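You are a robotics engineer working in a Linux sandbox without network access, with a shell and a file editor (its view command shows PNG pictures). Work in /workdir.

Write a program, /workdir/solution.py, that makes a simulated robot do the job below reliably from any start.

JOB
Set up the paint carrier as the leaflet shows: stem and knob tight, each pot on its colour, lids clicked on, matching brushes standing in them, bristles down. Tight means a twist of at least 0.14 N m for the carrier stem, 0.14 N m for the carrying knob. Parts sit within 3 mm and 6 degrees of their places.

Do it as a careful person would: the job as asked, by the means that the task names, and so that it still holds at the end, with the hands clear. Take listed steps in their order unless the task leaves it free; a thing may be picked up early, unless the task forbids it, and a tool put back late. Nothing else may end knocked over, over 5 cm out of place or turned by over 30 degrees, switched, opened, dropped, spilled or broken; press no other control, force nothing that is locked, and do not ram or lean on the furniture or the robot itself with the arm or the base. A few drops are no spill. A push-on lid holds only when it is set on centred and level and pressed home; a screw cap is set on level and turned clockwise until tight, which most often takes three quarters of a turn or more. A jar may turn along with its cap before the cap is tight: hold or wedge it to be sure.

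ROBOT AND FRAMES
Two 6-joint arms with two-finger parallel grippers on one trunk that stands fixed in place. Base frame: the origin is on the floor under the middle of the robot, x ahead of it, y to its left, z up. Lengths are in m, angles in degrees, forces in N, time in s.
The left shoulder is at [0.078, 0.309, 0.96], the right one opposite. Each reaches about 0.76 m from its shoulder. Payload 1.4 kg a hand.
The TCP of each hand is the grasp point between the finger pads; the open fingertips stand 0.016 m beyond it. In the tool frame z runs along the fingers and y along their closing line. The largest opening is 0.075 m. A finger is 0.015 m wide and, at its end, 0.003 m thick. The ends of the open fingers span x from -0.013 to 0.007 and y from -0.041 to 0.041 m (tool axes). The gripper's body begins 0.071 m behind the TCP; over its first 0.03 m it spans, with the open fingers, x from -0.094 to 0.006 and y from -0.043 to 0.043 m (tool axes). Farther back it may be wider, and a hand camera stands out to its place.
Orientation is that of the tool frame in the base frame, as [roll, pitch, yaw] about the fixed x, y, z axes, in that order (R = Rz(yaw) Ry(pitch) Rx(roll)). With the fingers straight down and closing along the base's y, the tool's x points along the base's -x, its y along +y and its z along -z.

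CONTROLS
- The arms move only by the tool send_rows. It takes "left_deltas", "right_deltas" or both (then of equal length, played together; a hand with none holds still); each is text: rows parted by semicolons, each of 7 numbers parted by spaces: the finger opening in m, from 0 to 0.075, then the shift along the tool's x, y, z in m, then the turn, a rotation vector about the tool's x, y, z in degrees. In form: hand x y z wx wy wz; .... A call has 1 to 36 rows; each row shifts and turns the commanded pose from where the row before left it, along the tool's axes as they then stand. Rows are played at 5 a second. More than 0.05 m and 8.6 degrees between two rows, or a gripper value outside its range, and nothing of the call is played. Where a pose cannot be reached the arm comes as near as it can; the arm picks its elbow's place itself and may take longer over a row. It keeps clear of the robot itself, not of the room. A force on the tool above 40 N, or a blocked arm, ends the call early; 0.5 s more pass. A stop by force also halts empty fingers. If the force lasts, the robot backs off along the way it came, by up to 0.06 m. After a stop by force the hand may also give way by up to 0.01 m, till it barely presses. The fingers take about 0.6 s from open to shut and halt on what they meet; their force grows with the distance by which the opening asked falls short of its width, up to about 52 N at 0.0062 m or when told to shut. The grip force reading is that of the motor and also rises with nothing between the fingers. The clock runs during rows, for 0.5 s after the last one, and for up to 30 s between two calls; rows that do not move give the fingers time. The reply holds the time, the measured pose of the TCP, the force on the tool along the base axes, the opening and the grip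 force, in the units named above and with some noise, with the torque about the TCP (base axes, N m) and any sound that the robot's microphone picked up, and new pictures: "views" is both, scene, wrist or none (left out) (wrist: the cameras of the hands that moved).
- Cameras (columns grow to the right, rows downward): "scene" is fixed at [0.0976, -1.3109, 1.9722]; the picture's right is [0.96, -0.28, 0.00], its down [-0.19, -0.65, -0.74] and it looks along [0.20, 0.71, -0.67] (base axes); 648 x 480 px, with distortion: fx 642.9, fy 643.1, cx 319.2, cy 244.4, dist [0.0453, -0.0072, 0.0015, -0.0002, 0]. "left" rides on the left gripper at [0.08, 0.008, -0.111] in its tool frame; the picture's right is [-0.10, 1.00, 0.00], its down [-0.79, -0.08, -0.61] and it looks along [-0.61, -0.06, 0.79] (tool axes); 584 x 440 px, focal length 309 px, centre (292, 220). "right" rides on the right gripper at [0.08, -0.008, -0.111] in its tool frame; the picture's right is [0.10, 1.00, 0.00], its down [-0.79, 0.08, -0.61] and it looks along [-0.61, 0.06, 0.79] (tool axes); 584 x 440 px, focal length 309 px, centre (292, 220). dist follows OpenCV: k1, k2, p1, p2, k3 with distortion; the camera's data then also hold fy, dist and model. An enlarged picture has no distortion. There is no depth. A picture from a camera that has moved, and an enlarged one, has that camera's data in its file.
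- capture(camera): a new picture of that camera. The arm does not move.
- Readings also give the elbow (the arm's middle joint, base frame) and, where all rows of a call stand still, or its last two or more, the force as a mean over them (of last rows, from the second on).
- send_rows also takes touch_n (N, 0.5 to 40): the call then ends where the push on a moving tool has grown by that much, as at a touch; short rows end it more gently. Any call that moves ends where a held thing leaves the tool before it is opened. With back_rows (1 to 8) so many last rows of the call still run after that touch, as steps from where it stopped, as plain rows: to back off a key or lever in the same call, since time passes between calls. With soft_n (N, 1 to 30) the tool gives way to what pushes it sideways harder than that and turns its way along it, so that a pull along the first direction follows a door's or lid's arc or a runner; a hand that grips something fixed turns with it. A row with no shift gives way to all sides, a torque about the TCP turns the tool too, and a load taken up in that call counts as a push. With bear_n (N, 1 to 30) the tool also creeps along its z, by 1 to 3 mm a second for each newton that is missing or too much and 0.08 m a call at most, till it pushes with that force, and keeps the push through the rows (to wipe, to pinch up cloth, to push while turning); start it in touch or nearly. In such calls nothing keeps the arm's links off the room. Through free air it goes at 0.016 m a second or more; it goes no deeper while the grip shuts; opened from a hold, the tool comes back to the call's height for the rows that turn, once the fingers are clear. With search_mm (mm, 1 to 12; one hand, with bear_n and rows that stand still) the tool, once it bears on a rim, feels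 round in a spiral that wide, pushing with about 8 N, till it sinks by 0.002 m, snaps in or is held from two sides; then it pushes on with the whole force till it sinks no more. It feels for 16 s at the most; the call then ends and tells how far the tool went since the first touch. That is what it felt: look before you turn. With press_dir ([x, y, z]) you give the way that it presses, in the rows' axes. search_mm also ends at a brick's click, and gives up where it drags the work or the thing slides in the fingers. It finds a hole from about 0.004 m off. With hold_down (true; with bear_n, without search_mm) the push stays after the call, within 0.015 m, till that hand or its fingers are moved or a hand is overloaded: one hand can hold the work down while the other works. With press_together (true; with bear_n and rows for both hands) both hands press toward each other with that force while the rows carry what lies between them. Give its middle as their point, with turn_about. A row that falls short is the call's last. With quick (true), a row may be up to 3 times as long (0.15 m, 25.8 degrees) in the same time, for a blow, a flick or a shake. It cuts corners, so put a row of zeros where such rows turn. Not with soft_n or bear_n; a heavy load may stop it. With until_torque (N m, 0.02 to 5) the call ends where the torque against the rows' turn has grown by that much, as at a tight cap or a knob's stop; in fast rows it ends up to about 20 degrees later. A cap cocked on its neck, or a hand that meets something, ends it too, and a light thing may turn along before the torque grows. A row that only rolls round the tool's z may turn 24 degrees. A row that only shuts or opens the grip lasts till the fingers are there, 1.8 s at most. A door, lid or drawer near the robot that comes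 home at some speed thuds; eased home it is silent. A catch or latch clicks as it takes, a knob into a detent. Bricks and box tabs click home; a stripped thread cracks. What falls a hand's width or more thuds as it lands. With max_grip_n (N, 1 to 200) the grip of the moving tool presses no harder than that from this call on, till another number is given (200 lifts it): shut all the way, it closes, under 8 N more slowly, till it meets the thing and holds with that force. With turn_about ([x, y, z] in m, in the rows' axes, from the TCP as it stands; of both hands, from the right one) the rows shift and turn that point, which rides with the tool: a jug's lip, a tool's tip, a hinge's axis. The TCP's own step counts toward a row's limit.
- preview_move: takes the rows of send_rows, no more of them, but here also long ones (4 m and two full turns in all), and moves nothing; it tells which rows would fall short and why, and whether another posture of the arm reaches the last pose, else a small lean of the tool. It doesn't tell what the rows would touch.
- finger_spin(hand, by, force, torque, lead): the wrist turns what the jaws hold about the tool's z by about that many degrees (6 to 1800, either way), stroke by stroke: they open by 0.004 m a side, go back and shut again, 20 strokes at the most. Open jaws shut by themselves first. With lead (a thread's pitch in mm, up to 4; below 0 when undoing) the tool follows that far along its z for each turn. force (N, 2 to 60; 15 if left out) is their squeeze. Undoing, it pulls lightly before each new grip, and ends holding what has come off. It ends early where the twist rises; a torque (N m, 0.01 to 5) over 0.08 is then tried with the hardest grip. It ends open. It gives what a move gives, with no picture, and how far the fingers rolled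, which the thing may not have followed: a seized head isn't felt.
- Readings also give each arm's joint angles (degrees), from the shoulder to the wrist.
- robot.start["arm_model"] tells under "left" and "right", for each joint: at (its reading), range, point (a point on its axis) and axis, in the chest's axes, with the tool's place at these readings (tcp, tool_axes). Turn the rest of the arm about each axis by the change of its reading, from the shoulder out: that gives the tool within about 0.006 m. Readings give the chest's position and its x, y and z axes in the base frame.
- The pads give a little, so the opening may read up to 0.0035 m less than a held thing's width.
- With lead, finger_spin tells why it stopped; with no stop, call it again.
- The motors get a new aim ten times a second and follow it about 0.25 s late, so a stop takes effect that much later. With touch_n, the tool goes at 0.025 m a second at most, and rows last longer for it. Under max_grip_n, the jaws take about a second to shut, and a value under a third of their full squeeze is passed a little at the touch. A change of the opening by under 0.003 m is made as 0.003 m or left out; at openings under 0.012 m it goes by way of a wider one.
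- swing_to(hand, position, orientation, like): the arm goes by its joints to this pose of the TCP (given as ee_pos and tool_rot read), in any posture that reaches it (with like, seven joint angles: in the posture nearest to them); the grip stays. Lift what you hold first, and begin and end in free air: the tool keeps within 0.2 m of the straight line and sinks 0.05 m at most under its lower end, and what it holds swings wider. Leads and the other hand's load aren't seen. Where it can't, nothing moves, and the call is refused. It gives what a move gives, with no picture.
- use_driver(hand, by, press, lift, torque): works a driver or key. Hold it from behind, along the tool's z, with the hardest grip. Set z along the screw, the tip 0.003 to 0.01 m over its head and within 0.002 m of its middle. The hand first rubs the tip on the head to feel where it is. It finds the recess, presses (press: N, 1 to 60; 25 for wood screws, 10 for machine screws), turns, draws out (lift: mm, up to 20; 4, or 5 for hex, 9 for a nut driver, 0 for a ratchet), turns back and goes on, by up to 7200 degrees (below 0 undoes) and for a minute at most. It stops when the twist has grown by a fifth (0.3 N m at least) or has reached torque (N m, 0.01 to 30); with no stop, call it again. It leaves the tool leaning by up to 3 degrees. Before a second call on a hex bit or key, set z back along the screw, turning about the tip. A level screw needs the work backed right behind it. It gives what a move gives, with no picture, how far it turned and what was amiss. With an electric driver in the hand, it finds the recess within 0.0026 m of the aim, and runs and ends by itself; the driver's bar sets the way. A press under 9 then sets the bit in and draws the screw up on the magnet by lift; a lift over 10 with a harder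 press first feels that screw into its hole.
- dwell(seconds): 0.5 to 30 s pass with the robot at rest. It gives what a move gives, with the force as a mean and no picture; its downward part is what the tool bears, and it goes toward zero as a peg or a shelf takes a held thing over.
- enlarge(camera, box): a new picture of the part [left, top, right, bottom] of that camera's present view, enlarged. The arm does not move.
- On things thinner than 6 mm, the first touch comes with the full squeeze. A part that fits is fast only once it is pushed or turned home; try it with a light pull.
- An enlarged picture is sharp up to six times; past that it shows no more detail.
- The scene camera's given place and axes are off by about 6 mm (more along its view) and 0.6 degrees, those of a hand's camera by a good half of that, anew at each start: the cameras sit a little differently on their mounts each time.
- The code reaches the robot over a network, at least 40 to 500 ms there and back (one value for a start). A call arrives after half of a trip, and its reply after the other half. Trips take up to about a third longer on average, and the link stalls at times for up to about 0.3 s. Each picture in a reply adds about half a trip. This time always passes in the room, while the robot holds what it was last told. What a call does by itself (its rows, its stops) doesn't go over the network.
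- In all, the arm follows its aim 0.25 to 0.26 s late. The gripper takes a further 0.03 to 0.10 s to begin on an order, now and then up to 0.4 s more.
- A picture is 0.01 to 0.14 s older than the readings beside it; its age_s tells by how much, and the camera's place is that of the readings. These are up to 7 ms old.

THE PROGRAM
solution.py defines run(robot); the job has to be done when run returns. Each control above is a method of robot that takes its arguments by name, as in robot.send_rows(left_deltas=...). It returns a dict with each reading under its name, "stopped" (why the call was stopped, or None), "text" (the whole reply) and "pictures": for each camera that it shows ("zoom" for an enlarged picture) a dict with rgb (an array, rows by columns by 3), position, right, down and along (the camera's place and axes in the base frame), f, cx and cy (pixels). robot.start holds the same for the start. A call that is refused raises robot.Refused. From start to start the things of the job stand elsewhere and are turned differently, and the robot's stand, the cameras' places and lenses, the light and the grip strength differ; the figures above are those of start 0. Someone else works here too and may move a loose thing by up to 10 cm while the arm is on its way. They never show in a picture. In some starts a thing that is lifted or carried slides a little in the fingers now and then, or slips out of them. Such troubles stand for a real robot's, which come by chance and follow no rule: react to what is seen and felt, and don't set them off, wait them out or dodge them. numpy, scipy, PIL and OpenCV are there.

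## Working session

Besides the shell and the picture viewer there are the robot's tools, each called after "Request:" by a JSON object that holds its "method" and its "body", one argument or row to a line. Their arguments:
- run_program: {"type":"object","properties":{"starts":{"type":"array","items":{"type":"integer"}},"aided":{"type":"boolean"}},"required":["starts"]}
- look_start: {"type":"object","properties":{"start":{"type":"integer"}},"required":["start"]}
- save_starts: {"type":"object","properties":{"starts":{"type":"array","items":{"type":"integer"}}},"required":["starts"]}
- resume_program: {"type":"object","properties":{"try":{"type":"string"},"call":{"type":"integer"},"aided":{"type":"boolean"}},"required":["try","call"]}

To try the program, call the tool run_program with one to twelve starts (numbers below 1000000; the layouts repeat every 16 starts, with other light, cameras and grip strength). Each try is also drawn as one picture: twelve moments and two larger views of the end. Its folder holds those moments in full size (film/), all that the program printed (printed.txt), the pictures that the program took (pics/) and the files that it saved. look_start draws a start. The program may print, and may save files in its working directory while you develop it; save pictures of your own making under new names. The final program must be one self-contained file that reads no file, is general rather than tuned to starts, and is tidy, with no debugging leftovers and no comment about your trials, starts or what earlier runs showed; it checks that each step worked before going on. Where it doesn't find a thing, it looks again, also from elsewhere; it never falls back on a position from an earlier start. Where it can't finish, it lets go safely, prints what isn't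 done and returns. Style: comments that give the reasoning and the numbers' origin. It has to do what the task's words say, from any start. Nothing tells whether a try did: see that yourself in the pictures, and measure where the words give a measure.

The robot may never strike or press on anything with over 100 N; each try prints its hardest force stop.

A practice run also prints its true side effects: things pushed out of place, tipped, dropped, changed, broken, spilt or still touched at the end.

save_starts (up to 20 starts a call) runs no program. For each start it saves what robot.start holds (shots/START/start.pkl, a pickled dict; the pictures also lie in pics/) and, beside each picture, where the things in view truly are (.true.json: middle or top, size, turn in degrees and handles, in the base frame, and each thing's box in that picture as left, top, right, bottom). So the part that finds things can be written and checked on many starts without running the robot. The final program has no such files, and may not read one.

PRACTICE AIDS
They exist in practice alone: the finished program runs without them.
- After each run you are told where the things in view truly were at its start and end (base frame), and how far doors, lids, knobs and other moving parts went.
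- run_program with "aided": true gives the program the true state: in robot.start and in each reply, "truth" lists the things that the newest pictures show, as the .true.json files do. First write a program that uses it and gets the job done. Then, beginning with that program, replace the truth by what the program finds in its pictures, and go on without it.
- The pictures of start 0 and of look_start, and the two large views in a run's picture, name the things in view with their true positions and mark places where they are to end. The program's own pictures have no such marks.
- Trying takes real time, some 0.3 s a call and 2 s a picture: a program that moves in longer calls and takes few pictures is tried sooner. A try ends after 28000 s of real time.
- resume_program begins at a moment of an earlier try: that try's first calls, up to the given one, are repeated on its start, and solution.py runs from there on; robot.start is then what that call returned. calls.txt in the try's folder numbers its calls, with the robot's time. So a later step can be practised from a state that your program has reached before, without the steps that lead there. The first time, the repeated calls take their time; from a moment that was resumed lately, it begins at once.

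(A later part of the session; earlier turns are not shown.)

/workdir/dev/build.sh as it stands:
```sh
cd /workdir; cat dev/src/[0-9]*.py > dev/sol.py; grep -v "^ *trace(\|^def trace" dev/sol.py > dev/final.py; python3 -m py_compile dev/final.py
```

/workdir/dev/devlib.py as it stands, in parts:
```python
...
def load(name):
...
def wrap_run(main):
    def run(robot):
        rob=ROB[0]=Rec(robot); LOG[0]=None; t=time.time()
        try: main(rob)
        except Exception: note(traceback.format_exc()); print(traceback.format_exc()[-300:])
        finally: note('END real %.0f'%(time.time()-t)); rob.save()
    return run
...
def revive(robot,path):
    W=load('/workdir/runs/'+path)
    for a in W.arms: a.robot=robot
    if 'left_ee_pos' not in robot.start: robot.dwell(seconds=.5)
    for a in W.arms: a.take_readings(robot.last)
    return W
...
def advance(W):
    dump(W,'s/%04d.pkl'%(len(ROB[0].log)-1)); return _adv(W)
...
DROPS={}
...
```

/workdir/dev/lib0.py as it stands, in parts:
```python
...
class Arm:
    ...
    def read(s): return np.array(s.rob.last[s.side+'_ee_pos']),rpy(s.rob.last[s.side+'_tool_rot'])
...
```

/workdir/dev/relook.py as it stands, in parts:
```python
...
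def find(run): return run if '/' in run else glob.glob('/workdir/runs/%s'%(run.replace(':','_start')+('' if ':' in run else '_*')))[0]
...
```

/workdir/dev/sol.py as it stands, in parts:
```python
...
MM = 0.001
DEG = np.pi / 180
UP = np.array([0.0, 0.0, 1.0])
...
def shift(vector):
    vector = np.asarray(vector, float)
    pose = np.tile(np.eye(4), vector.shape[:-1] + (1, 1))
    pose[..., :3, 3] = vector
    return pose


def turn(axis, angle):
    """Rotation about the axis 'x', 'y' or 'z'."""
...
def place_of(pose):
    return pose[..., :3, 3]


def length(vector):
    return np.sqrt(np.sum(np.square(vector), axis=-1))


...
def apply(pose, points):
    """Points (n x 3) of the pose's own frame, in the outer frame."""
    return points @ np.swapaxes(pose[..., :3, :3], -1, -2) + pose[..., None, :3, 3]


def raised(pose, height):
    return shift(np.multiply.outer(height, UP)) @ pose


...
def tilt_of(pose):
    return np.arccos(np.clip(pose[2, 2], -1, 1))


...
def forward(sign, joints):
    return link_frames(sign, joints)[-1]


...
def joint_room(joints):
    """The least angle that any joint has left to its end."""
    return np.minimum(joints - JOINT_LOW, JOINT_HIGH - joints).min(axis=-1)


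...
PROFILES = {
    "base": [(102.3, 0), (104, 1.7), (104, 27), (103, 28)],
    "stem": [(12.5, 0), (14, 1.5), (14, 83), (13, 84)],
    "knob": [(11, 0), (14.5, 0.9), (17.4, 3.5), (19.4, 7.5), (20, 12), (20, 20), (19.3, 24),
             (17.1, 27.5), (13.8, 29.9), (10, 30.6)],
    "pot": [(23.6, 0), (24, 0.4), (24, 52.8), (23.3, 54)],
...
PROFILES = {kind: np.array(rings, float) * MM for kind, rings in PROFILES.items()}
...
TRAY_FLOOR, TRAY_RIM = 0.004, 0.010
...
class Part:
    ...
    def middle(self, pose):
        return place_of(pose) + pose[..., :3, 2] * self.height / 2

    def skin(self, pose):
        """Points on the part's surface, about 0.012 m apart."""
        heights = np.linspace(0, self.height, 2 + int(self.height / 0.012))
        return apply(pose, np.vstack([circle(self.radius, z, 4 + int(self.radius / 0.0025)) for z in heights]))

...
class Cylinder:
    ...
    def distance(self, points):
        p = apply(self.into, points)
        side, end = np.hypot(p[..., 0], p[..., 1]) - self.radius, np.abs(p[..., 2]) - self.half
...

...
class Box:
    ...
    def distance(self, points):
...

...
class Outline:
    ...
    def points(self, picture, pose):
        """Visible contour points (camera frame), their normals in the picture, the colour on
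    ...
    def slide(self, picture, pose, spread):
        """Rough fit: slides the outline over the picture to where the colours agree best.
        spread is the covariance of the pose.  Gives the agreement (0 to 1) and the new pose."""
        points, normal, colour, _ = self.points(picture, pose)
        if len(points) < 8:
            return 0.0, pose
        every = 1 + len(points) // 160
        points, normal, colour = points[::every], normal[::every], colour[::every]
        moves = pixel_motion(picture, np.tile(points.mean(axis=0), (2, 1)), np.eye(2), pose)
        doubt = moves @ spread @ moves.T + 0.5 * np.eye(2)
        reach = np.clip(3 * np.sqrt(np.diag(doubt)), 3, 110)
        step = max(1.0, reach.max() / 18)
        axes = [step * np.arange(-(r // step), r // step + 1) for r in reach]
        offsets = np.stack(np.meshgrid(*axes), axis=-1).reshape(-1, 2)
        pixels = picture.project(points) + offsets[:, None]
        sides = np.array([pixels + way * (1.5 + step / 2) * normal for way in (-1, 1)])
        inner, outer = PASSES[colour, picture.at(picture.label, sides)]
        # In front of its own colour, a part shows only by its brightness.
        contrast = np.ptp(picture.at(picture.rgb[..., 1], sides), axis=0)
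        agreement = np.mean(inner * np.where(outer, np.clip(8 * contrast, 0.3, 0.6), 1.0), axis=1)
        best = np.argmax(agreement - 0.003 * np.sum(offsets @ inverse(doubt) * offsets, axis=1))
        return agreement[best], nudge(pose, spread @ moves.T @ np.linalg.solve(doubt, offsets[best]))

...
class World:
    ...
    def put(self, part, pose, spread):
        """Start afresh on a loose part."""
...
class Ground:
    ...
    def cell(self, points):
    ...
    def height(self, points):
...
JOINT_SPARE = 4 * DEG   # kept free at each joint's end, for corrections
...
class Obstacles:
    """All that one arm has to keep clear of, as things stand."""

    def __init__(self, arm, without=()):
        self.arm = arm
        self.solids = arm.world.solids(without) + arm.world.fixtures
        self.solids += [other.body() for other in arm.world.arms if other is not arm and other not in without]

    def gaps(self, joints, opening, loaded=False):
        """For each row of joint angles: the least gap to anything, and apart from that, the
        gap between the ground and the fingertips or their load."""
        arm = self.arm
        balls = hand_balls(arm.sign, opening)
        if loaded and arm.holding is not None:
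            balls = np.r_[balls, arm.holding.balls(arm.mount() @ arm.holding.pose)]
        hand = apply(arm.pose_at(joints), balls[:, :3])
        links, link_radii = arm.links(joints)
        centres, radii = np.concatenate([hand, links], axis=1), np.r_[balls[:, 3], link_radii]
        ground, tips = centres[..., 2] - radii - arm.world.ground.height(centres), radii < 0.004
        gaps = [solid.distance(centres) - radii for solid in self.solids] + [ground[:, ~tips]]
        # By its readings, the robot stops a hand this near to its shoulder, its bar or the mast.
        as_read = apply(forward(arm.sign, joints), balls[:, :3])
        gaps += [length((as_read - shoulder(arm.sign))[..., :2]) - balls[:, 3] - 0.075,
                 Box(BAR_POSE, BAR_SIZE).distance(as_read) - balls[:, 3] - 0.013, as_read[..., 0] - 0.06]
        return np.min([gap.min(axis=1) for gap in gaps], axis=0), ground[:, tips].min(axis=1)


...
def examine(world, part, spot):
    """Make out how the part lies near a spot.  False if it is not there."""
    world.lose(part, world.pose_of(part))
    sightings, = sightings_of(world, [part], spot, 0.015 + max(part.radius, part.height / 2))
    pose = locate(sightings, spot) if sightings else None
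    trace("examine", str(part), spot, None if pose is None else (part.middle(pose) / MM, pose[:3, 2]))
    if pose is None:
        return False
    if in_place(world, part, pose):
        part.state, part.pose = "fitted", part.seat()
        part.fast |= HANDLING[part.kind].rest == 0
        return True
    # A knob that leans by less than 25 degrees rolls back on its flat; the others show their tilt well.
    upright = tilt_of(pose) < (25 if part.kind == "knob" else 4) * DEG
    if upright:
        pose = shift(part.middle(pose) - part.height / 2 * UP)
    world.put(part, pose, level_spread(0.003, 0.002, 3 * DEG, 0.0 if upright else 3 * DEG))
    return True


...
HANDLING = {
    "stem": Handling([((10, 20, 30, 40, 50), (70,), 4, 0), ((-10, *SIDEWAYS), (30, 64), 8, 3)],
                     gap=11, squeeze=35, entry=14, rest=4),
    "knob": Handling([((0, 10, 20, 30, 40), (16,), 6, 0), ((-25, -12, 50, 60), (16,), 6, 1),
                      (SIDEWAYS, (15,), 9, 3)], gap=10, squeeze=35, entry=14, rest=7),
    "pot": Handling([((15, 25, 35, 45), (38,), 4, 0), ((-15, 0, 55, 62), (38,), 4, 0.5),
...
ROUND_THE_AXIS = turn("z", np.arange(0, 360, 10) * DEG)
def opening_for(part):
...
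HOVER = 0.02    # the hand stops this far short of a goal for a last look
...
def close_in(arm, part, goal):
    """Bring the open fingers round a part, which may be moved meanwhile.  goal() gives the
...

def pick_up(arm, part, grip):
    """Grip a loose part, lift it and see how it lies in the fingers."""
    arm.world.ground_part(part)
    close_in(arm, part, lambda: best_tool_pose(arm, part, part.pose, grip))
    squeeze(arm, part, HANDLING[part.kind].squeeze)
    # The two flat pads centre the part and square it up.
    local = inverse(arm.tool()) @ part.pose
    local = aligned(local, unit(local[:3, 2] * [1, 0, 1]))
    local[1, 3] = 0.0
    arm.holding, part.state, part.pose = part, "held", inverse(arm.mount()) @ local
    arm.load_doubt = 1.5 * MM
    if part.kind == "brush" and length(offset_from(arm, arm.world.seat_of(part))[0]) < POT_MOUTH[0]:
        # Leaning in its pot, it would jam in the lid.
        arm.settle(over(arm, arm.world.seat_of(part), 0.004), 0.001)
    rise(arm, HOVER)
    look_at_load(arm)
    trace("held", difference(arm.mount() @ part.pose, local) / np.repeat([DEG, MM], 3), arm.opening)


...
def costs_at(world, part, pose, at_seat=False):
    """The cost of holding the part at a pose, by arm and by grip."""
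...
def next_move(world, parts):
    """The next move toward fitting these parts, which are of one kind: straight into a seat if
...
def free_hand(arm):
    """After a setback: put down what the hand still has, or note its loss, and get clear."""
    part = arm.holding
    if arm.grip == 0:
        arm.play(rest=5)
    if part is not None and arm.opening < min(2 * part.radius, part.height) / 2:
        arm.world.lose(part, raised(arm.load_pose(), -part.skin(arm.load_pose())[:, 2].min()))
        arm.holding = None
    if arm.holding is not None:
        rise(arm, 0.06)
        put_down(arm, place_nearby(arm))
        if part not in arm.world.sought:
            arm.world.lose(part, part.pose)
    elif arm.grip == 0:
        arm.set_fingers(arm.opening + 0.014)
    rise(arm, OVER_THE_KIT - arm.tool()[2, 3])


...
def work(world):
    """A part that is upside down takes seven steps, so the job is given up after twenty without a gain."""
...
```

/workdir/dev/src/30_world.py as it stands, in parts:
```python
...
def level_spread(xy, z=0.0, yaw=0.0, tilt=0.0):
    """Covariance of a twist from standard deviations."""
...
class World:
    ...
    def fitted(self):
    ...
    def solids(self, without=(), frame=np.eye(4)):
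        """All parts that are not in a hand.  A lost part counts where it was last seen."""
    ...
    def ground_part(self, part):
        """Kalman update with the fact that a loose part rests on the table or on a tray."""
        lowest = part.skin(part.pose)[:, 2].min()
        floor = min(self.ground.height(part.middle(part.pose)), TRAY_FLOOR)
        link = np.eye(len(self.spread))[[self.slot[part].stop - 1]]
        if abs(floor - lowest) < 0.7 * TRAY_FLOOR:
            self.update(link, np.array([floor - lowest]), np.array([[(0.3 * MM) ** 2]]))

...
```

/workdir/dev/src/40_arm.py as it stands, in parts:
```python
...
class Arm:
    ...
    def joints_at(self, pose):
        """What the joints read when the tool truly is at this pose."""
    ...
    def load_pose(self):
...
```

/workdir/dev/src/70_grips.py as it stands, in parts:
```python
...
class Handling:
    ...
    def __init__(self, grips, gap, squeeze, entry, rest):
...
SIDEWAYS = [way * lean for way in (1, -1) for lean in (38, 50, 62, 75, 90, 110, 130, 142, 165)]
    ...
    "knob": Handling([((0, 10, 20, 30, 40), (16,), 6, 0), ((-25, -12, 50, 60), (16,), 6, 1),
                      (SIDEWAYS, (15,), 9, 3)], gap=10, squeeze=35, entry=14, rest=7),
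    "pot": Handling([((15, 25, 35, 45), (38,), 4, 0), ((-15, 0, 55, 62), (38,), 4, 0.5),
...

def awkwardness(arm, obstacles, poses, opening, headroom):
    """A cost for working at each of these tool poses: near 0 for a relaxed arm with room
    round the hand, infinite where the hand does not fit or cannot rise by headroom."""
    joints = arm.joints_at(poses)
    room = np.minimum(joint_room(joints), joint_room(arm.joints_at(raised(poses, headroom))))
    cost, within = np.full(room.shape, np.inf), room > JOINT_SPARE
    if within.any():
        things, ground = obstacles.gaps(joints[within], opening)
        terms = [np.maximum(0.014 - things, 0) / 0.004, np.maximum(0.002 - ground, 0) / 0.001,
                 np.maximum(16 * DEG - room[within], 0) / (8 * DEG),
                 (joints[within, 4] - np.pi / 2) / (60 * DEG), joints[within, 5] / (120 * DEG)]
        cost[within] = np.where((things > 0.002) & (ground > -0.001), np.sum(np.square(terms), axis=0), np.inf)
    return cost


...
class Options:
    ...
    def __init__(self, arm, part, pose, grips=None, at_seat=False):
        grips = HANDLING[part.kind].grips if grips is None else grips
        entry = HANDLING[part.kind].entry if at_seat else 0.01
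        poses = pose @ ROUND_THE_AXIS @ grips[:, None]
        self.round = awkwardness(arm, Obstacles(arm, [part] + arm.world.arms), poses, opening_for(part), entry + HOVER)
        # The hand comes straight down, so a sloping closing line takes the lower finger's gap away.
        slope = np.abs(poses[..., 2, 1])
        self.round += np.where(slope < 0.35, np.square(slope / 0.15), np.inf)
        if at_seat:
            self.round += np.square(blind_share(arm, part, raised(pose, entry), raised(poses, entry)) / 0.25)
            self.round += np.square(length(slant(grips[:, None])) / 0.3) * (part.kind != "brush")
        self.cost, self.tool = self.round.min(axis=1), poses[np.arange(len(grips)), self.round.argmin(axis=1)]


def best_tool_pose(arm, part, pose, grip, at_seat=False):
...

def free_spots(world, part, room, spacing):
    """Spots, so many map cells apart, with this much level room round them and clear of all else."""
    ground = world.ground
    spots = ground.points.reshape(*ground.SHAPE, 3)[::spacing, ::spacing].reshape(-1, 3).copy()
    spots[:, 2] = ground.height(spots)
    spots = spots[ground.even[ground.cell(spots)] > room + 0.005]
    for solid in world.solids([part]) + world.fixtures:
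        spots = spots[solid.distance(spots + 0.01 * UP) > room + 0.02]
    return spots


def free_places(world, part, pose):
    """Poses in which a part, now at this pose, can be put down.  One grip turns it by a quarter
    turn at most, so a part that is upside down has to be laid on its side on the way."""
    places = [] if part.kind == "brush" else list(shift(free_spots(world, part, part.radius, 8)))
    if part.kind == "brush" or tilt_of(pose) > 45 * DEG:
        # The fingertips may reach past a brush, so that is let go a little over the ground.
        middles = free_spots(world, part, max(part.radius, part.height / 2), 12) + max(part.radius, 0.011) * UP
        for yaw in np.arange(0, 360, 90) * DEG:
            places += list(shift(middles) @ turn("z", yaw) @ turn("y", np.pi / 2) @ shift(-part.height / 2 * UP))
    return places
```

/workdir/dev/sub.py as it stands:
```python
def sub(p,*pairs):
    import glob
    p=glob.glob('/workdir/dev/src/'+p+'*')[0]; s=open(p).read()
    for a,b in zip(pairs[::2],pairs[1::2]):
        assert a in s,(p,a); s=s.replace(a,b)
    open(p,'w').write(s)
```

```bash
cd /workdir; for s in 1 3; do echo == $s; grep "DROP\|examine\|MOVE\|SETBACK" runs/033_start$s/notes.txt | grep -v emulated | sed 's/array//g; s/SETBACK/SB/; s/turn 0.0//; s/  */ /g' | cut -c1-130 | head -14; done; echo == 4;  grep "DROP\|examine\|MOVE.*\]\|SETBACK" runs/033_start4/notes.txt | grep -v emulated | sed 's/array//g; s/SETBACK/SB/; s/turn 0.0//; s/  */ /g' | cut -c1-130 | head -26; echo == 2;  grep "DROP\|examine\|MOVE.*\]\|SETBACK" runs/033_start2/notes.txt | grep -v emulated | sed 's/array//g; s/SETBACK/SB/; s/turn 0.0//; s/  */ /g' | cut -c1-130 | head -20
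```

```text
== 1
[0 0s] DROPS {'stem': [0.9], 'knob': [0.3], 'pot': ['lift'], 'lid': [None, None, None, 0.9], 'brush': [0.7]}
[67 109s] MOVE 0.1 stem left None lean 20 None
[82 132s] DROP stem [ 0.44 -0.06 0.07]
[108 199s] examine stem [0.54 0.07 0.01] (([539.43, 74.92, 16.75]), ([ 0.97, -0.23, -0.01]))
[108 199s] MOVE 5.1 purple pot left None lean 15 [0.29 0.03 0. ]
[118 222s] DROP purple pot [0.51 0.13 0.01]
[135 246s] MOVE 5.3 purple pot right None lean 45 [0.33 0.03 0. ]
[158 284s] SB no grip takes the stem from where it lies to its place
[159 288s] SB no grip takes the stem from where it lies to its place
[178 330s] examine stem [0.54 0.07 0.02] (([537.18, 75.96, 16.75]), ([ 0.97, -0.23, -0.01]))
[178 330s] SB no grip takes the stem from where it lies to its place
[178 330s] SB no grip takes the stem from where it lies to its place
[196 375s] examine stem [0.56 0.05 0. ] (([538.48, 75.09, 15.86]), ([ 0.97, -0.23, -0.02]))
[196 375s] SB no grip takes the stem from where it lies to its place
== 3
[0 0s] DROPS {'stem': ['lift'], 'knob': [0.7], 'pot': [None, 0.9], 'lid': [None, None, None, 0.9], 'brush': [0.5]}
[69 113s] MOVE 0.1 stem left None lean 20 None
[82 133s] DROP stem [0.47 0.3 0.01]
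[98 154s] MOVE 2.8 stem left None lean 40 None
[199 346s] MOVE 0.2 knob right None lean 20 None
[212 368s] DROP knob [ 0.53 -0.11 0.12]
[234 400s] examine knob [ 0.55 -0.16 0.01] (([ 552.63, -162.72, 16.01]), ([ 0.05, -0. , -1. ]))
[234 400s] MOVE 32.9 knob right None lean -130 [ 0.35 -0.09 0.02]
[241 422s] SB the fingers shut to 0.0438 m, which is not the knob's width
[244 428s] MOVE 33.9 knob right None lean -130 [ 0.35 -0.09 0.02]
[251 444s] SB the fingers shut to 0.0438 m, which is not the knob's width
[254 450s] MOVE 37.6 knob right None lean -130 [ 0.35 -0.09 0.02]
[262 468s] SB the fingers shut to 0.0438 m, which is not the knob's width
[265 474s] SB no grip takes the knob from where it lies to its place
== 4
[0 0s] DROPS {'stem': [0.9], 'knob': [0.3], 'pot': [None, 0.3], 'lid': [None, None, None, 0.7], 'brush': [None, None, None, None, 
[125 254s] DROP stem [ 0.38 -0.04 0.1 ]
[150 319s] examine stem [ 0.39 -0.1 0.06] (([417.51, -2.25, 43.8 ]), ([ 0.71, 0.7 , -0.02]))
[259 598s] DROP knob [ 0.31 -0.35 0.06]
[282 632s] examine knob [ 0.31 -0.35 0.01] (([ 313.23, -347.5 , 18.28]), ([-0.07, 0. , 1. ]))
[458 1045s] DROP red pot [0.46 0.31 0.09]
[481 1084s] examine red pot [0.46 0.31 0.03] (([459.32, 311.93, 30.07]), ([ 0., -0., 1.]))
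[526 1168s] examine red pot [0.37 0.02 0.04] (([374.28, 24.48, 38.46]), ([ 0., -0., 1.]))
[789 1627s] DROP lid [0.32 0.05 0.09]
[812 1673s] examine lid [0.28 0.05 0. ] (([280.18, 53.5 , 2.59]), ([-0.02, 0.01, -1. ]))
[856 1748s] SB no grip takes the lid from where it lies to its place
[857 1768s] SB no grip takes the lid from where it lies to its place
[875 1826s] examine lid [0.28 0.05 0. ] (([280.13, 53.91, 3.5 ]), ([-0.01, 0.03, -1. ]))
[875 1826s] SB no grip takes the lid from where it lies to its place
[875 1826s] SB no grip takes the lid from where it lies to its place
[893 1901s] examine lid [0.28 0.06 0.01] (([279.62, 54.1 , 4.06]), ([-0.02, 0.01, -1. ]))
[893 1901s] MOVE 27.9 lid left None lean -130 [0.29 0.34 0.03]
[935 2017s] examine lid [ 0.29 0.39 -0. ] (([285.6 , 381.2 , 11.09]), ([-0.03, 0.11, -0.99]))
[935 2017s] MOVE 20.5 lid left None lean 142 [0.41 0.24 0.03]
[976 2124s] examine lid [0.42 0.23 0.03] (([420.65, 228.53, 28.15]), ([-0. , -1. , 0.03]))
[1236 2589s] DROP green brush [ 0.47 -0.15 0.11]
[1258 2632s] examine green brush [ 0.45 -0.21 0.01] (([ 443.91, -208.52, 4.26]), ([-1. , 0.08, -0. ]))
[1258 2632s] SB no grip takes the green brush from where it lies to its place
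[1258 2632s] SB no grip takes the green brush from where it lies to its place
[1278 2694s] examine green brush [ 0.44 -0.21 0. ] (([ 443.92, -208.85, 4.01]), ([-1. , 0.08, -0. ]))
[1278 2694s] SB no grip takes the green brush from where it lies to its place
== 2
[0 0s] DROPS {'stem': [0.7], 'knob': [0.5], 'pot': [0.5], 'lid': [0.9], 'brush': [None, None, None, None, 0.3]}
[79 130s] DROP stem [0.5 0.02 0.1 ]
[103 184s] examine stem [0.51 0.02 0.07] (([501.06, 20.51, 71.37]), ([ 0.01, -0.01, 1. ]))
[205 403s] DROP knob [ 0.51 -0.29 0.1 ]
[228 440s] examine knob [ 0.5 -0.29 0.02] (([ 504.67, -285. , 19.26]), ([ 0.01, -0.03, 1. ]))
[381 780s] DROP red pot [0.52 0.09 0.14]
[403 815s] examine red pot [0.41 0.08 0.02] (([411.48, 76.15, 26.38]), ([-0., -0., 1.]))
[449 892s] examine red pot [ 0.41 -0.08 0.04] (([407.97, -78.04, 39.03]), ([0.01, 0.01, 1. ]))
[559 1076s] MOVE 6.9 green pot left None lean 35 [0.33 0.03 0. ]
[628 1181s] DROP lid [ 0.54 -0.11 0.1 ]
[651 1220s] examine lid [ 0.51 -0.19 0.02] (([ 510.82, -188.8 , 18.92]), ([-0.19, 0.57, -0.8 ]))
[833 1466s] MOVE 22.5 lid right None lean -130 [ 0.35 -0.38 0.03]
[878 1568s] examine lid [ 0.36 -0.31 -0. ] (([ 346.94, -325.54, 8.67]), ([-0., 0., -1.]))
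[878 1568s] MOVE 22.0 lid left None lean -130 [0.35 0.3 0.03]
[883 1603s] SB a straight move lies outside the left arm's range
[884 1607s] MOVE 23.8 lid right None lean 142 [0.35 0.28 0.03]
[931 1718s] examine lid [0.35 0.3 0.03] (([348.89, 297.19, 28.77]), ([-0.01, 1. , 0.02]))
[934 1751s] SB the lid is not seen where it was
[953 1791s] examine lid [0.35 0.3 0.03] (([348.67, 297.13, 28.95]), ([-0.01, 1. , 0.01]))
[1170 2153s] DROP blue brush [ 0.6 -0.3 0.07]
```

```bash
cd /workdir; cat > dev/why.py <<'E'
# why.py RUN state partname: why no grip
import sys; sys.path.insert(0,'/workdir/dev')
from devlib import *
from relook import find
W=load(find(sys.argv[1])+'/s/%04d.pkl'%int(sys.argv[2])); part=[p for p in W.parts if str(p)==sys.argv[3] and p not in W.sought][0]; H=HANDLING[part.kind]
print(part,part.state,part.middle(part.pose),part.pose[:3,2],'ground',W.ground.height(part.middle(part.pose)))
for arm in W.arms:
    poses=part.pose@ROUND_THE_AXIS@H.grips[:,None]; j=arm.joints_at(poses); room=np.minimum(joint_room(j),joint_room(arm.joints_at(raised(poses,.03)))); ok=(room>JOINT_SPARE)&(np.abs(poses[...,2,1])<.35)
    out=[]
    for g in range(len(H.grips)):
        if ok[g].any():
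            t,gr=Obstacles(arm,[part]+W.arms).gaps(j[g][ok[g]],opening_for(part)); i=np.argmax(np.minimum(t-.002,gr+.001))
            if t[i]>-.012: out.append('%d:%.0f/%.0f'%(round(H.leans[g]/DEG),t[i]/MM,gr[i]/MM))
    print(' ',arm.side,*out)
t=time.time()
try: m=next_move(W,[part]); print(' ',round(m.cost,1),m.part,m.arm.side,round(HANDLING[m.part.kind].leans[m.grip]/DEG),m.turn,None if m.relay is None else (m.part.middle(m.relay),m.relay[:3,2]),'%.0fs'%(time.time()-t))
except Setback as e: print(e)
E
python3 dev/why.py 033:1 178 stem; python3 dev/why.py 033:3 234 knob;  python3 dev/why.py 033:4 1258 "green brush"; python3 dev/relook.py 033:1 173zr 177r 033:3 233zr 239 033:4 1253zr 1257r 2>&1 | tail -1
```

```text
stem loose [0.54 0.08 0.02] [ 0.97 -0.23 -0.01] ground 0.0
  right 130:23/2 130:21/1 142:5/2 142:1/-3
  left 110:28/2 110:27/2 130:19/2 130:4/1 142:9/2 142:-0/1
no grip takes the stem from where it lies to its place
knob loose [ 0.55 -0.16  0.02] [ 0.05 -0.   -1.  ] ground 0.0
  right 142:-12/-3 165:16/-1 -130:7/2 -142:17/3 -165:20/4
  left -130:7/2
  32.9 knob right -130 0.0 (array([ 0.35, -0.07,  0.02]), array([0., 1., 0.])) 4s
green brush loose [ 0.44 -0.21  0.  ] [-1.    0.08 -0.  ] ground 0.01
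  right -62:14/-11 -55:12/-12 -75:20/-7 -75:17/-7 -65:18/-8 -65:10/-8 -55:11/-8 -55:9/-8
  left -55:12/-12 -55:11/-8 -55:9/-8
no grip takes the green brush from where it lies to its place
1257 ['base'] miss []
```

View /workdir/dev/m.png

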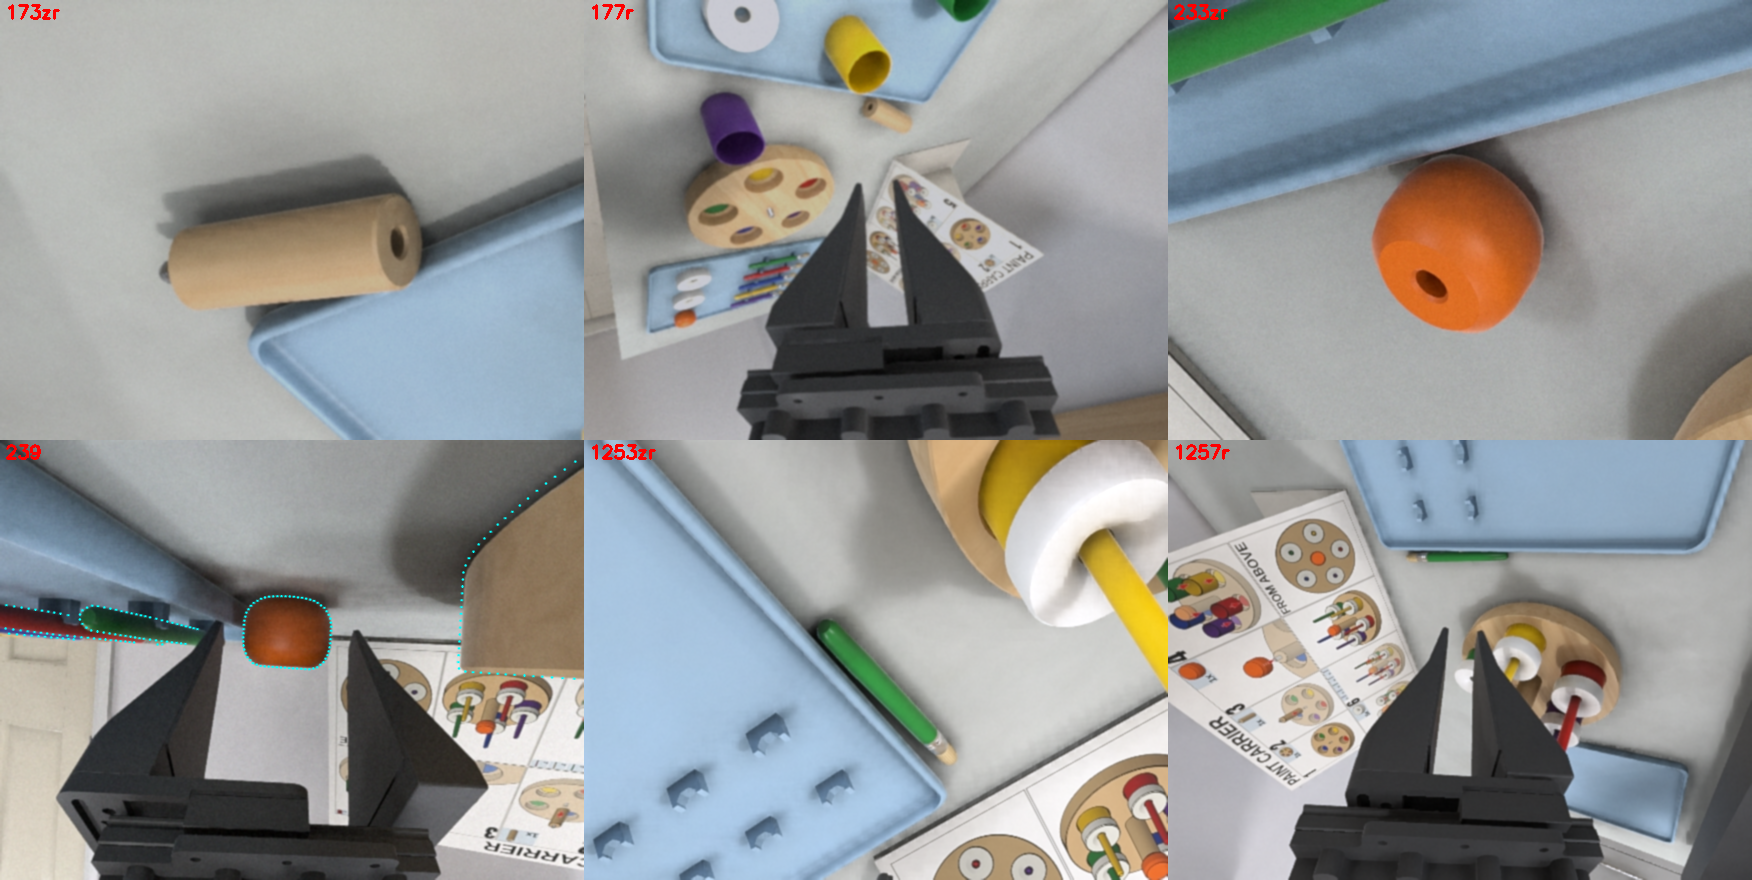

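```bash
cd /workdir; python3 - <<'E'
import sys; sys.path.insert(0,'dev')
from sub import sub
sub('20','''    def skin(self, pose):''','''    def lowest(self, pose):
        return pose[2, 3] + np.min(PROFILES[self.kind] @ [-np.sin(tilt_of(pose)), pose[2, 2]])

    def skin(self, pose):''')
sub('30','''        lowest = part.skin(part.pose)[:, 2].min()
        floor = min(self.ground.height(part.middle(part.pose)), TRAY_FLOOR)
        link = np.eye(len(self.spread))[[self.slot[part].stop - 1]]
        if abs(floor - lowest) < 0.7 * TRAY_FLOOR:
''','''        lowest, floor = part.lowest(part.pose), self.ground.height(part.middle(part.pose))
        link = np.eye(len(self.spread))[[self.slot[part].stop - 1]]
        if floor < TRAY_RIM and lowest - floor < 0.7 * TRAY_FLOOR:
''')
sub('62','''    world.put(part, pose, level_spread(0.003, 0.002, 3 * DEG, 0.0 if upright else 3 * DEG))
''','''    world.put(part, raised(pose, max(-part.lowest(pose), 0)),
              level_spread(0.003, 0.002, 3 * DEG, 0.0 if upright else 3 * DEG))
    world.ground_part(part)
''')
sub('90','''-part.skin(arm.load_pose())[:, 2].min()''','''-part.lowest(arm.load_pose())''')
sub('50','''    def __init__(self, arm, without=()):
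        self.arm = arm
''','''    def __init__(self, arm, without=(), highest_ground=np.inf):
        self.arm, self.highest_ground = arm, highest_ground
''','''        ground, tips = centres[..., 2] - radii - arm.world.ground.height(centres), radii < 0.004
''','''        ground = centres[..., 2] - radii - np.minimum(arm.world.ground.height(centres), self.highest_ground)
        tips = radii < 0.004
''')
s=open('dev/src/70_grips.py').read()
s=s[:s.index('def free_spots')]+'''def free_places(world, part, pose):
    """The nearest poses, on a grid of 0.04 m, in which a part that is now at this pose can be put
    down on level ground and clear of all else.  One grip turns it by a quarter turn at most, so a
    part that is upside down, or lies the wrong way round, has to be laid on its side on the way."""
    ground = world.ground
    spots = ground.points.reshape(*ground.SHAPE, 3)[::8, ::8].reshape(-1, 3).copy()
    spots[:, 2] = ground.height(spots)
    places = [] if part.kind == "brush" else [shift(spots)]
    if part.kind == "brush" or tilt_of(pose) > 45 * DEG:
        # The fingertips may reach past a brush, so that is let go a little over the ground.
        places += [shift(spots[eighth % 3::3] + max(part.radius, 0.011) * UP) @ turn("z", eighth * np.pi / 4)
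                   @ turn("y", np.pi / 2) @ shift(-part.height / 2 * UP) for eighth in range(8)]
    places = np.concatenate(places)
    axes = apply(places, np.outer([0, 0.5, 1], part.height * UP))
    free = ground.even[ground.cell(axes)] > max(part.radius, 0.015) + 0.005
    for solid in world.solids([part]) + world.fixtures:
        free &= solid.distance(axes) > part.radius + 0.02
    return sorted(places[free.all(axis=1)], key=lambda place: length(part.middle(place) - part.middle(pose)))[:250]
'''
open('dev/src/70_grips.py','w').write(s)
sub('70','''        things, ground = obstacles.gaps(joints[within], opening)
''','''        things, ground = obstacles.gaps(joints[within], opening_for(part))
        if part not in arm.world.sought:
            # What has rolled stops at a tray's rim, which must not get between the fingers.
            ground = np.minimum(ground, obstacles.gaps(joints[within], 2 * part.radius)[1])
''','''def awkwardness(arm, obstacles, poses, opening, headroom):
    """A cost for working at each of these tool poses: near 0 for a relaxed arm with room
    round the hand, infinite where the hand does not fit or cannot rise by headroom."""
''','''def beside_rim(world, part, pose):
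    """Whether this is a brush that lies along a tray's rim, which is as high as the brush is thick."""
    middle = part.middle(pose)
    return part.kind == "brush" and world.ground.height(middle) == TRAY_RIM and middle[2] < TRAY_RIM + 0.002


def awkwardness(arm, obstacles, poses, part, headroom):
    """A cost for handling a part at each of these tool poses: near 0 for a relaxed arm with room
    round the hand, infinite where the hand does not fit or cannot rise by headroom."""
''','''        self.round = awkwardness(arm, Obstacles(arm, [part] + arm.world.arms), poses, opening_for(part), entry + HOVER)
''','''        highest_ground = part.lowest(pose) if beside_rim(arm.world, part, pose) else np.inf
        obstacles = Obstacles(arm, [part] + arm.world.arms, highest_ground)
        self.round = awkwardness(arm, obstacles, poses, part, entry + HOVER)
''','''(SIDEWAYS, (15,), 9, 3)], gap=10,''','''(SIDEWAYS, (15,), 9, 3), (SIDEWAYS, (12, 18), 14, 7)], gap=10,''')
sub('80','''    arm.world.ground_part(part)
    close_in(arm, part, lambda: best_tool_pose(arm, part, part.pose, grip))
''','''    arm.world.ground_part(part)
    close_in(arm, part, lambda: picking_pose(arm, part, grip))
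''','''def pick_up(arm, part, grip):''','''def picking_pose(arm, part, grip):
    """Beside a rim there is no room for a finger, so it comes down on the brush's flank and rolls it off."""
    ground, tool = arm.world.ground, best_tool_pose(arm, part, part.pose, grip)
    if not beside_rim(arm.world, part, part.pose):
        return tool
    asides = np.outer([1, -1], tool[:3, 1]) * (HANDLING[part.kind].gap + part.radius / 2)
    return shift(asides[ground.even[ground.cell(place_of(tool) + 2 * asides)].argmax()]) @ tool


def pick_up(arm, part, grip):''')
E
sh dev/build.sh; python3 dev/why.py 033:1 178 stem; python3 dev/why.py 033:1 108 stem; python3 dev/why.py 033:3 234 knob;  python3 dev/why.py 033:4 1258 "green brush"
```

```text
stem loose [0.54 0.08 0.02] [ 0.97 -0.23 -0.01] ground 0.0
  right 130:23/2 130:21/1 142:5/2 142:1/-3
  left 110:28/2 110:27/2 130:19/2 130:4/1 142:9/2 142:-0/1
  30.8 stem right 130 0.0 (array([ 0.57, -0.09,  0.01]), array([0., 1., 0.])) 7s
stem loose [0.54 0.07 0.02] [ 0.97 -0.23 -0.01] ground 0.0
  right 130:-5/-1 130:7/-2 142:-6/-1 142:-4/-1
  left 110:-0/-0 110:17/0 130:-5/-1 130:7/-2 142:-6/-1 142:-4/-1
  36.2 stem left 110 0.0 (array([0.49, 0.03, 0.01]), array([1., 0., 0.])) 6s
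knob loose [ 0.55 -0.16  0.02] [ 0.05 -0.   -1.  ] ground 0.0
  right 142:-12/-3 165:16/-1 -130:7/2 -142:17/3 -165:20/4 142:-5/4 142:-11/-2 165:24/7 165:18/1 -130:13/8 -130:7/2 -142:19/10 -142:16/4 -165:22/12 -165:20/6
  left -130:7/2 -130:13/8 -130:7/2
no grip takes the knob from where it lies to its place
green brush loose [ 0.44 -0.21  0.  ] [-1.    0.08 -0.  ] ground 0.01
  right -62:14/-11 -55:12/-12 -75:20/-7 -75:17/-7 -65:18/-8 -65:10/-8 -55:11/-8 -55:9/-8
  left -55:12/-12 -55:11/-8 -55:9/-8
  8.1 green brush right -75 0.0 None 3s
```

```bash
cd /workdir; cat > /tmp/a.py <<'E'
import sys; sys.path.insert(0,'/workdir/dev')
from devlib import *
from relook import find
W=load(find('033:3')+'/s/0234.pkl'); part=W.knob; H=HANDLING['knob']
picks=costs_at(W,part,part.pose); places=free_places(W,part,part.pose); lying=np.array([tilt_of(p)>1 for p in places]); print(len(places),lying.sum(),(W.ground.even>0.025).sum()*.005**2)
holds=np.array([costs_at(W,part,p) for p in places])
for a,g in np.argwhere(np.isfinite(picks)): print(a,round(H.leans[g]/DEG),'%.0f'%picks[a,g],np.isfinite(holds[lying,a,g]).sum(),'%.0f'%holds[lying,a,g].min(),end=' | ')
im=np.dstack([W.ground.heights*2e4,np.minimum(W.ground.even*4e3,255),0*W.ground.even]).astype(np.uint8)
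for s in W.solids()+W.fixtures: im[...,2][(s.distance(W.ground.points+.01*UP)<0).reshape(W.ground.SHAPE)]=255
for p in places: im[W.ground.cell(part.middle(p))]=255
cv2.imwrite('/workdir/dev/m.png',cv2.resize(im[::-1,::-1],None,fx=2.5,fy=2.5,interpolation=cv2.INTER_NEAREST))
E
python3 /tmp/a.py
```

```text
73 45 0.208875
0 165 4 0 inf | 0 -130 4 0 inf | 0 -142 4 0 inf | 0 -165 4 0 inf | 0 -165 6 0 inf | 1 -130 4 0 inf | 
```

View /workdir/dev/m.png

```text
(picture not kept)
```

```bash
cd /workdir; python3 - <<'E'
import sys; sys.path.insert(0,'dev')
from sub import sub
sub('70','''    """The nearest poses, on a grid of 0.04 m, in which a part that is now at this pose can be put
    down on level ground and clear of all else.  One grip turns it by a quarter turn at most, so a
    part that is upside down, or lies the wrong way round, has to be laid on its side on the way."""''',
'''    """Up to 400 poses, on a grid of 0.035 m, in which a part that is now at this pose can be put
    down on level ground and clear of all else.  One grip turns it by a quarter turn at most, so a
    part that is upside down, or lies the wrong way round, has to be laid on its side on the way."""''',
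'[::8, ::8]','[::7, ::7]',
'''        places += [shift(spots[eighth % 3::3] + max(part.radius, 0.011) * UP) @ turn("z", eighth * np.pi / 4)
                   @ turn("y", np.pi / 2) @ shift(-part.height / 2 * UP) for eighth in range(8)]
''','''        places += [shift(spots + max(part.radius, 0.011) * UP) @ turn("z", yaw * DEG) @ turn("y", np.pi / 2)
                   @ shift(-part.height / 2 * UP) for yaw in range(0, 360, 45)]
''','''    return sorted(places[free.all(axis=1)], key=lambda place: length(part.middle(place) - part.middle(pose)))[:250]
''','''    return np.random.default_rng(len(part.tried)).permutation(places[free.all(axis=1)])[:400]
''')
E
sh dev/build.sh; for a in "033:1 178 stem" "033:1 108 stem" "033:3 234 knob" "033:4 893 lid" "033:2 878 lid"; do python3 dev/why.py $a | tail -1; done; python3 /tmp/a.py
```

```text
  32.5 stem left 110 0.0 (array([0.54, 0.03, 0.01]), array([-0.71, -0.71,  0.  ])) 12s
  21.5 stem left 110 0.0 (array([0.33, 0.03, 0.01]), array([-0.71, -0.71,  0.  ])) 12s
  21.9 knob right -130 0.0 (array([ 0.4 , -0.39,  0.02]), array([0., 1., 0.])) 41s
  27.8 lid left -130 0.0 (array([0.26, 0.27, 0.03]), array([0., 1., 0.])) 91s
  22.1 lid left -130 0.0 (array([0.36, 0.31, 0.03]), array([0., 1., 0.])) 71s
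207 168 0.208875
0 165 4 0 inf | 0 -130 4 8 4 | 0 -142 4 0 inf | 0 -165 4 0 inf | 0 -165 6 0 inf | 1 -130 4 1 4 | 
```

```bash
cd /workdir; cat >> dev/devlib.py <<'E'
def resume(states,gain=1):
    """run() that revives whichever of these states fits the arms' poses, and works till so many more parts are fitted"""
    def main(robot):
        robot.dwell(seconds=.5)
        far=lambda s: sum(length(place_of(forward(a.sign,a.read))-robot.last[a.side+'_ee_pos']) for a in load('/workdir/runs/'+s).arms)
        S=['%s_start%s/s/%04d.pkl'%(a,b,int(c)) for a,b,c in (s.split(':') for s in states.split())]
        W=revive(robot,min(S,key=far)); n=len(W.fitted()); DROPS.clear()
        def adv(W):
            if len(W.fitted())>=n+gain: W.inspected=True
            else: advance(W)
        sol.advance=adv
        try: work(W)
        finally: sol.advance=advance
    return wrap_run(main)
E
cat > dev/ev.sh <<'E'
# ev.sh RUN:start [lines]: drops, examines, relays and setbacks
grep "DROP \|examine\|MOVE.*\]\|SETBACK\|Error${3:+\\|$3}" /workdir/runs/$(echo $1 | sed 's/:/_start/')/notes.txt | grep -v emulated | sed 's/array//g; s/SETBACK/SB/; s/turn 0.0//; s/  */ /g; s/ [0-9]*s\]/]/; s/\(examine [a-z ]*\)\[[^]]*\]/\1/; s/[(),]//g' | cut -c1-100 | uniq -f1 | head -${2:-20}
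E
cat > solution.py <<'E'
import sys; sys.path.insert(0,'/workdir/dev')
from devlib import *
run=resume('033:1:108 033:3:234 033:4:1258')
E
```

```text
(no output)
```

Request:
{"method": "resume_program", "body": {
  "try": "033_start1",
  "call": 108,
  "aided": true
}}

```text
start 1: the program ran to its end; ended at 631 s after 202 calls; force stops 0; side effects: none; picture: runs/034_start1/film.png
truly, at the start (base frame, m): carrier base middle [0.414, -0.109, 0.761], turned 129.0 degrees; red pot middle [0.56, 0.34, 0.771], turned 179.0 degrees; red stubby brush middle [0.501, -0.362, 0.756], turned -90.0 degrees; yellow pot middle [0.433, 0.142, 0.771], turned -88.0 degrees; yellow stubby brush middle [0.501, -0.458, 0.756], turned -90.0 degrees; green pot middle [0.497, 0.234, 0.771], turned 29.0 degrees; green stubby brush middle [0.501, -0.314, 0.756], turned -90.0 degrees; blue pot middle [0.427, 0.314, 0.771], turned -88.0 degrees; blue stubby brush middle [0.501, -0.41, 0.756], turned -90.0 degrees; purple pot middle [0.513, 0.125, 0.771], turned -12.0 degrees; purple stubby brush middle [0.501, -0.506, 0.756], turned -90.0 degrees; funnel lid middle [0.322, 0.31, 0.752], turned 92.0 degrees; funnel lid middle [0.325, 0.224, 0.752], turned 92.0 degrees; funnel lid middle [0.328, 0.138, 0.752], turned 92.0 degrees; funnel lid middle [0.34, -0.324, 0.752], turned 90.0 degrees; funnel lid middle [0.34, -0.41, 0.752], turned 90.0 degrees
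truly, at the end (base frame, m): carrier base middle [0.414, -0.109, 0.761], turned 129.0 degrees; red pot middle [0.56, 0.34, 0.771], turned 179.0 degrees; red stubby brush middle [0.501, -0.362, 0.756], turned -90.0 degrees; yellow pot middle [0.433, 0.142, 0.771], turned -88.0 degrees; yellow stubby brush middle [0.501, -0.458, 0.756], turned -90.0 degrees; green pot middle [0.497, 0.234, 0.771], turned 29.0 degrees; green stubby brush middle [0.501, -0.314, 0.756], turned -90.0 degrees; blue pot middle [0.427, 0.314, 0.771], turned -88.0 degrees; blue stubby brush middle [0.501, -0.41, 0.756], turned -90.0 degrees; purple pot middle [0.295, 0.02, 0.767], turned -5.0 degrees; purple stubby brush middle [0.501, -0.506, 0.756], turned -90.0 degrees; funnel lid middle [0.322, 0.31, 0.752], turned 92.0 degrees; funnel lid middle [0.325, 0.224, 0.752], turned 92.0 degrees; funnel lid middle [0.328, 0.138, 0.752], turned 92.0 degrees; funnel lid middle [0.34, -0.324, 0.752], turned 90.0 degrees; funnel lid middle [0.34, -0.41, 0.752], turned 90.0 degrees
Setback: the left hand has no room or reach for this grip on the stem
Setback: no grip takes the stem from where it lies to its place
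Setback: no grip takes the stem from where it lies to its place
Setback: no grip takes the stem from where it lies to its place
Setback: no grip takes the stem from where it lies to its place
The carrier is set up.
```

Request:
{"method": "resume_program", "body": {
  "try": "033_start3",
  "call": 234,
  "aided": true
}}

```text
start 3: the program ran to its end; ended at 630 s after 90 calls; force stops 0; side effects: none; picture: runs/035_start3/film.png
truly, at the start (base frame, m): carrier base middle [0.483, -0.004, 0.761], turned -98.0 degrees; red pot middle [0.599, 0.399, 0.771], turned -124.0 degrees; red stubby brush middle [0.565, -0.281, 0.756], turned -97.0 degrees; yellow pot middle [0.478, 0.213, 0.771], turned -87.0 degrees; yellow stubby brush middle [0.553, -0.376, 0.756], turned -97.0 degrees; green pot middle [0.705, 0.302, 0.767], turned 53.0 degrees; green stubby brush middle [0.571, -0.233, 0.756], turned -97.0 degrees; blue pot middle [0.469, 0.385, 0.771], turned -87.0 degrees; blue stubby brush middle [0.559, -0.329, 0.756], turned -97.0 degrees; purple pot middle [0.593, 0.195, 0.771], turned 79.0 degrees; purple stubby brush middle [0.547, -0.424, 0.756], turned -97.0 degrees; funnel lid middle [0.364, 0.379, 0.752], turned 93.0 degrees; funnel lid middle [0.369, 0.293, 0.752], turned 93.0 degrees; funnel lid middle [0.373, 0.207, 0.752], turned 93.0 degrees; funnel lid middle [0.41, -0.223, 0.752], turned 83.0 degrees; funnel lid middle [0.411, -0.304, 0.752], turned 65.0 degrees
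truly, at the end (base frame, m): carrier base middle [0.484, -0.001, 0.761], turned -99.0 degrees; red pot middle [0.599, 0.399, 0.771], turned -124.0 degrees; red stubby brush middle [0.548, -0.279, 0.756], turned -109.0 degrees; yellow pot middle [0.478, 0.213, 0.771], turned -87.0 degrees; yellow stubby brush middle [0.518, -0.37, 0.756], turned -109.0 degrees; green pot middle [0.705, 0.302, 0.767], turned 53.0 degrees; green stubby brush middle [0.564, -0.233, 0.756], turned -109.0 degrees; blue pot middle [0.469, 0.385, 0.771], turned -87.0 degrees; blue stubby brush middle [0.533, -0.324, 0.756], turned -109.0 degrees; purple pot middle [0.593, 0.195, 0.771], turned 79.0 degrees; purple stubby brush middle [0.502, -0.415, 0.756], turned -109.0 degrees; funnel lid middle [0.364, 0.379, 0.752], turned 93.0 degrees; funnel lid middle [0.369, 0.293, 0.752], turned 93.0 degrees; funnel lid middle [0.373, 0.207, 0.752], turned 93.0 degrees; funnel lid middle [0.408, -0.192, 0.752], turned 71.0 degrees; funnel lid middle [0.393, -0.271, 0.752], turned 53.0 degrees
Setback: the fingers shut to 0.0435 m, which is not the knob's width
The carrier is set up.
```

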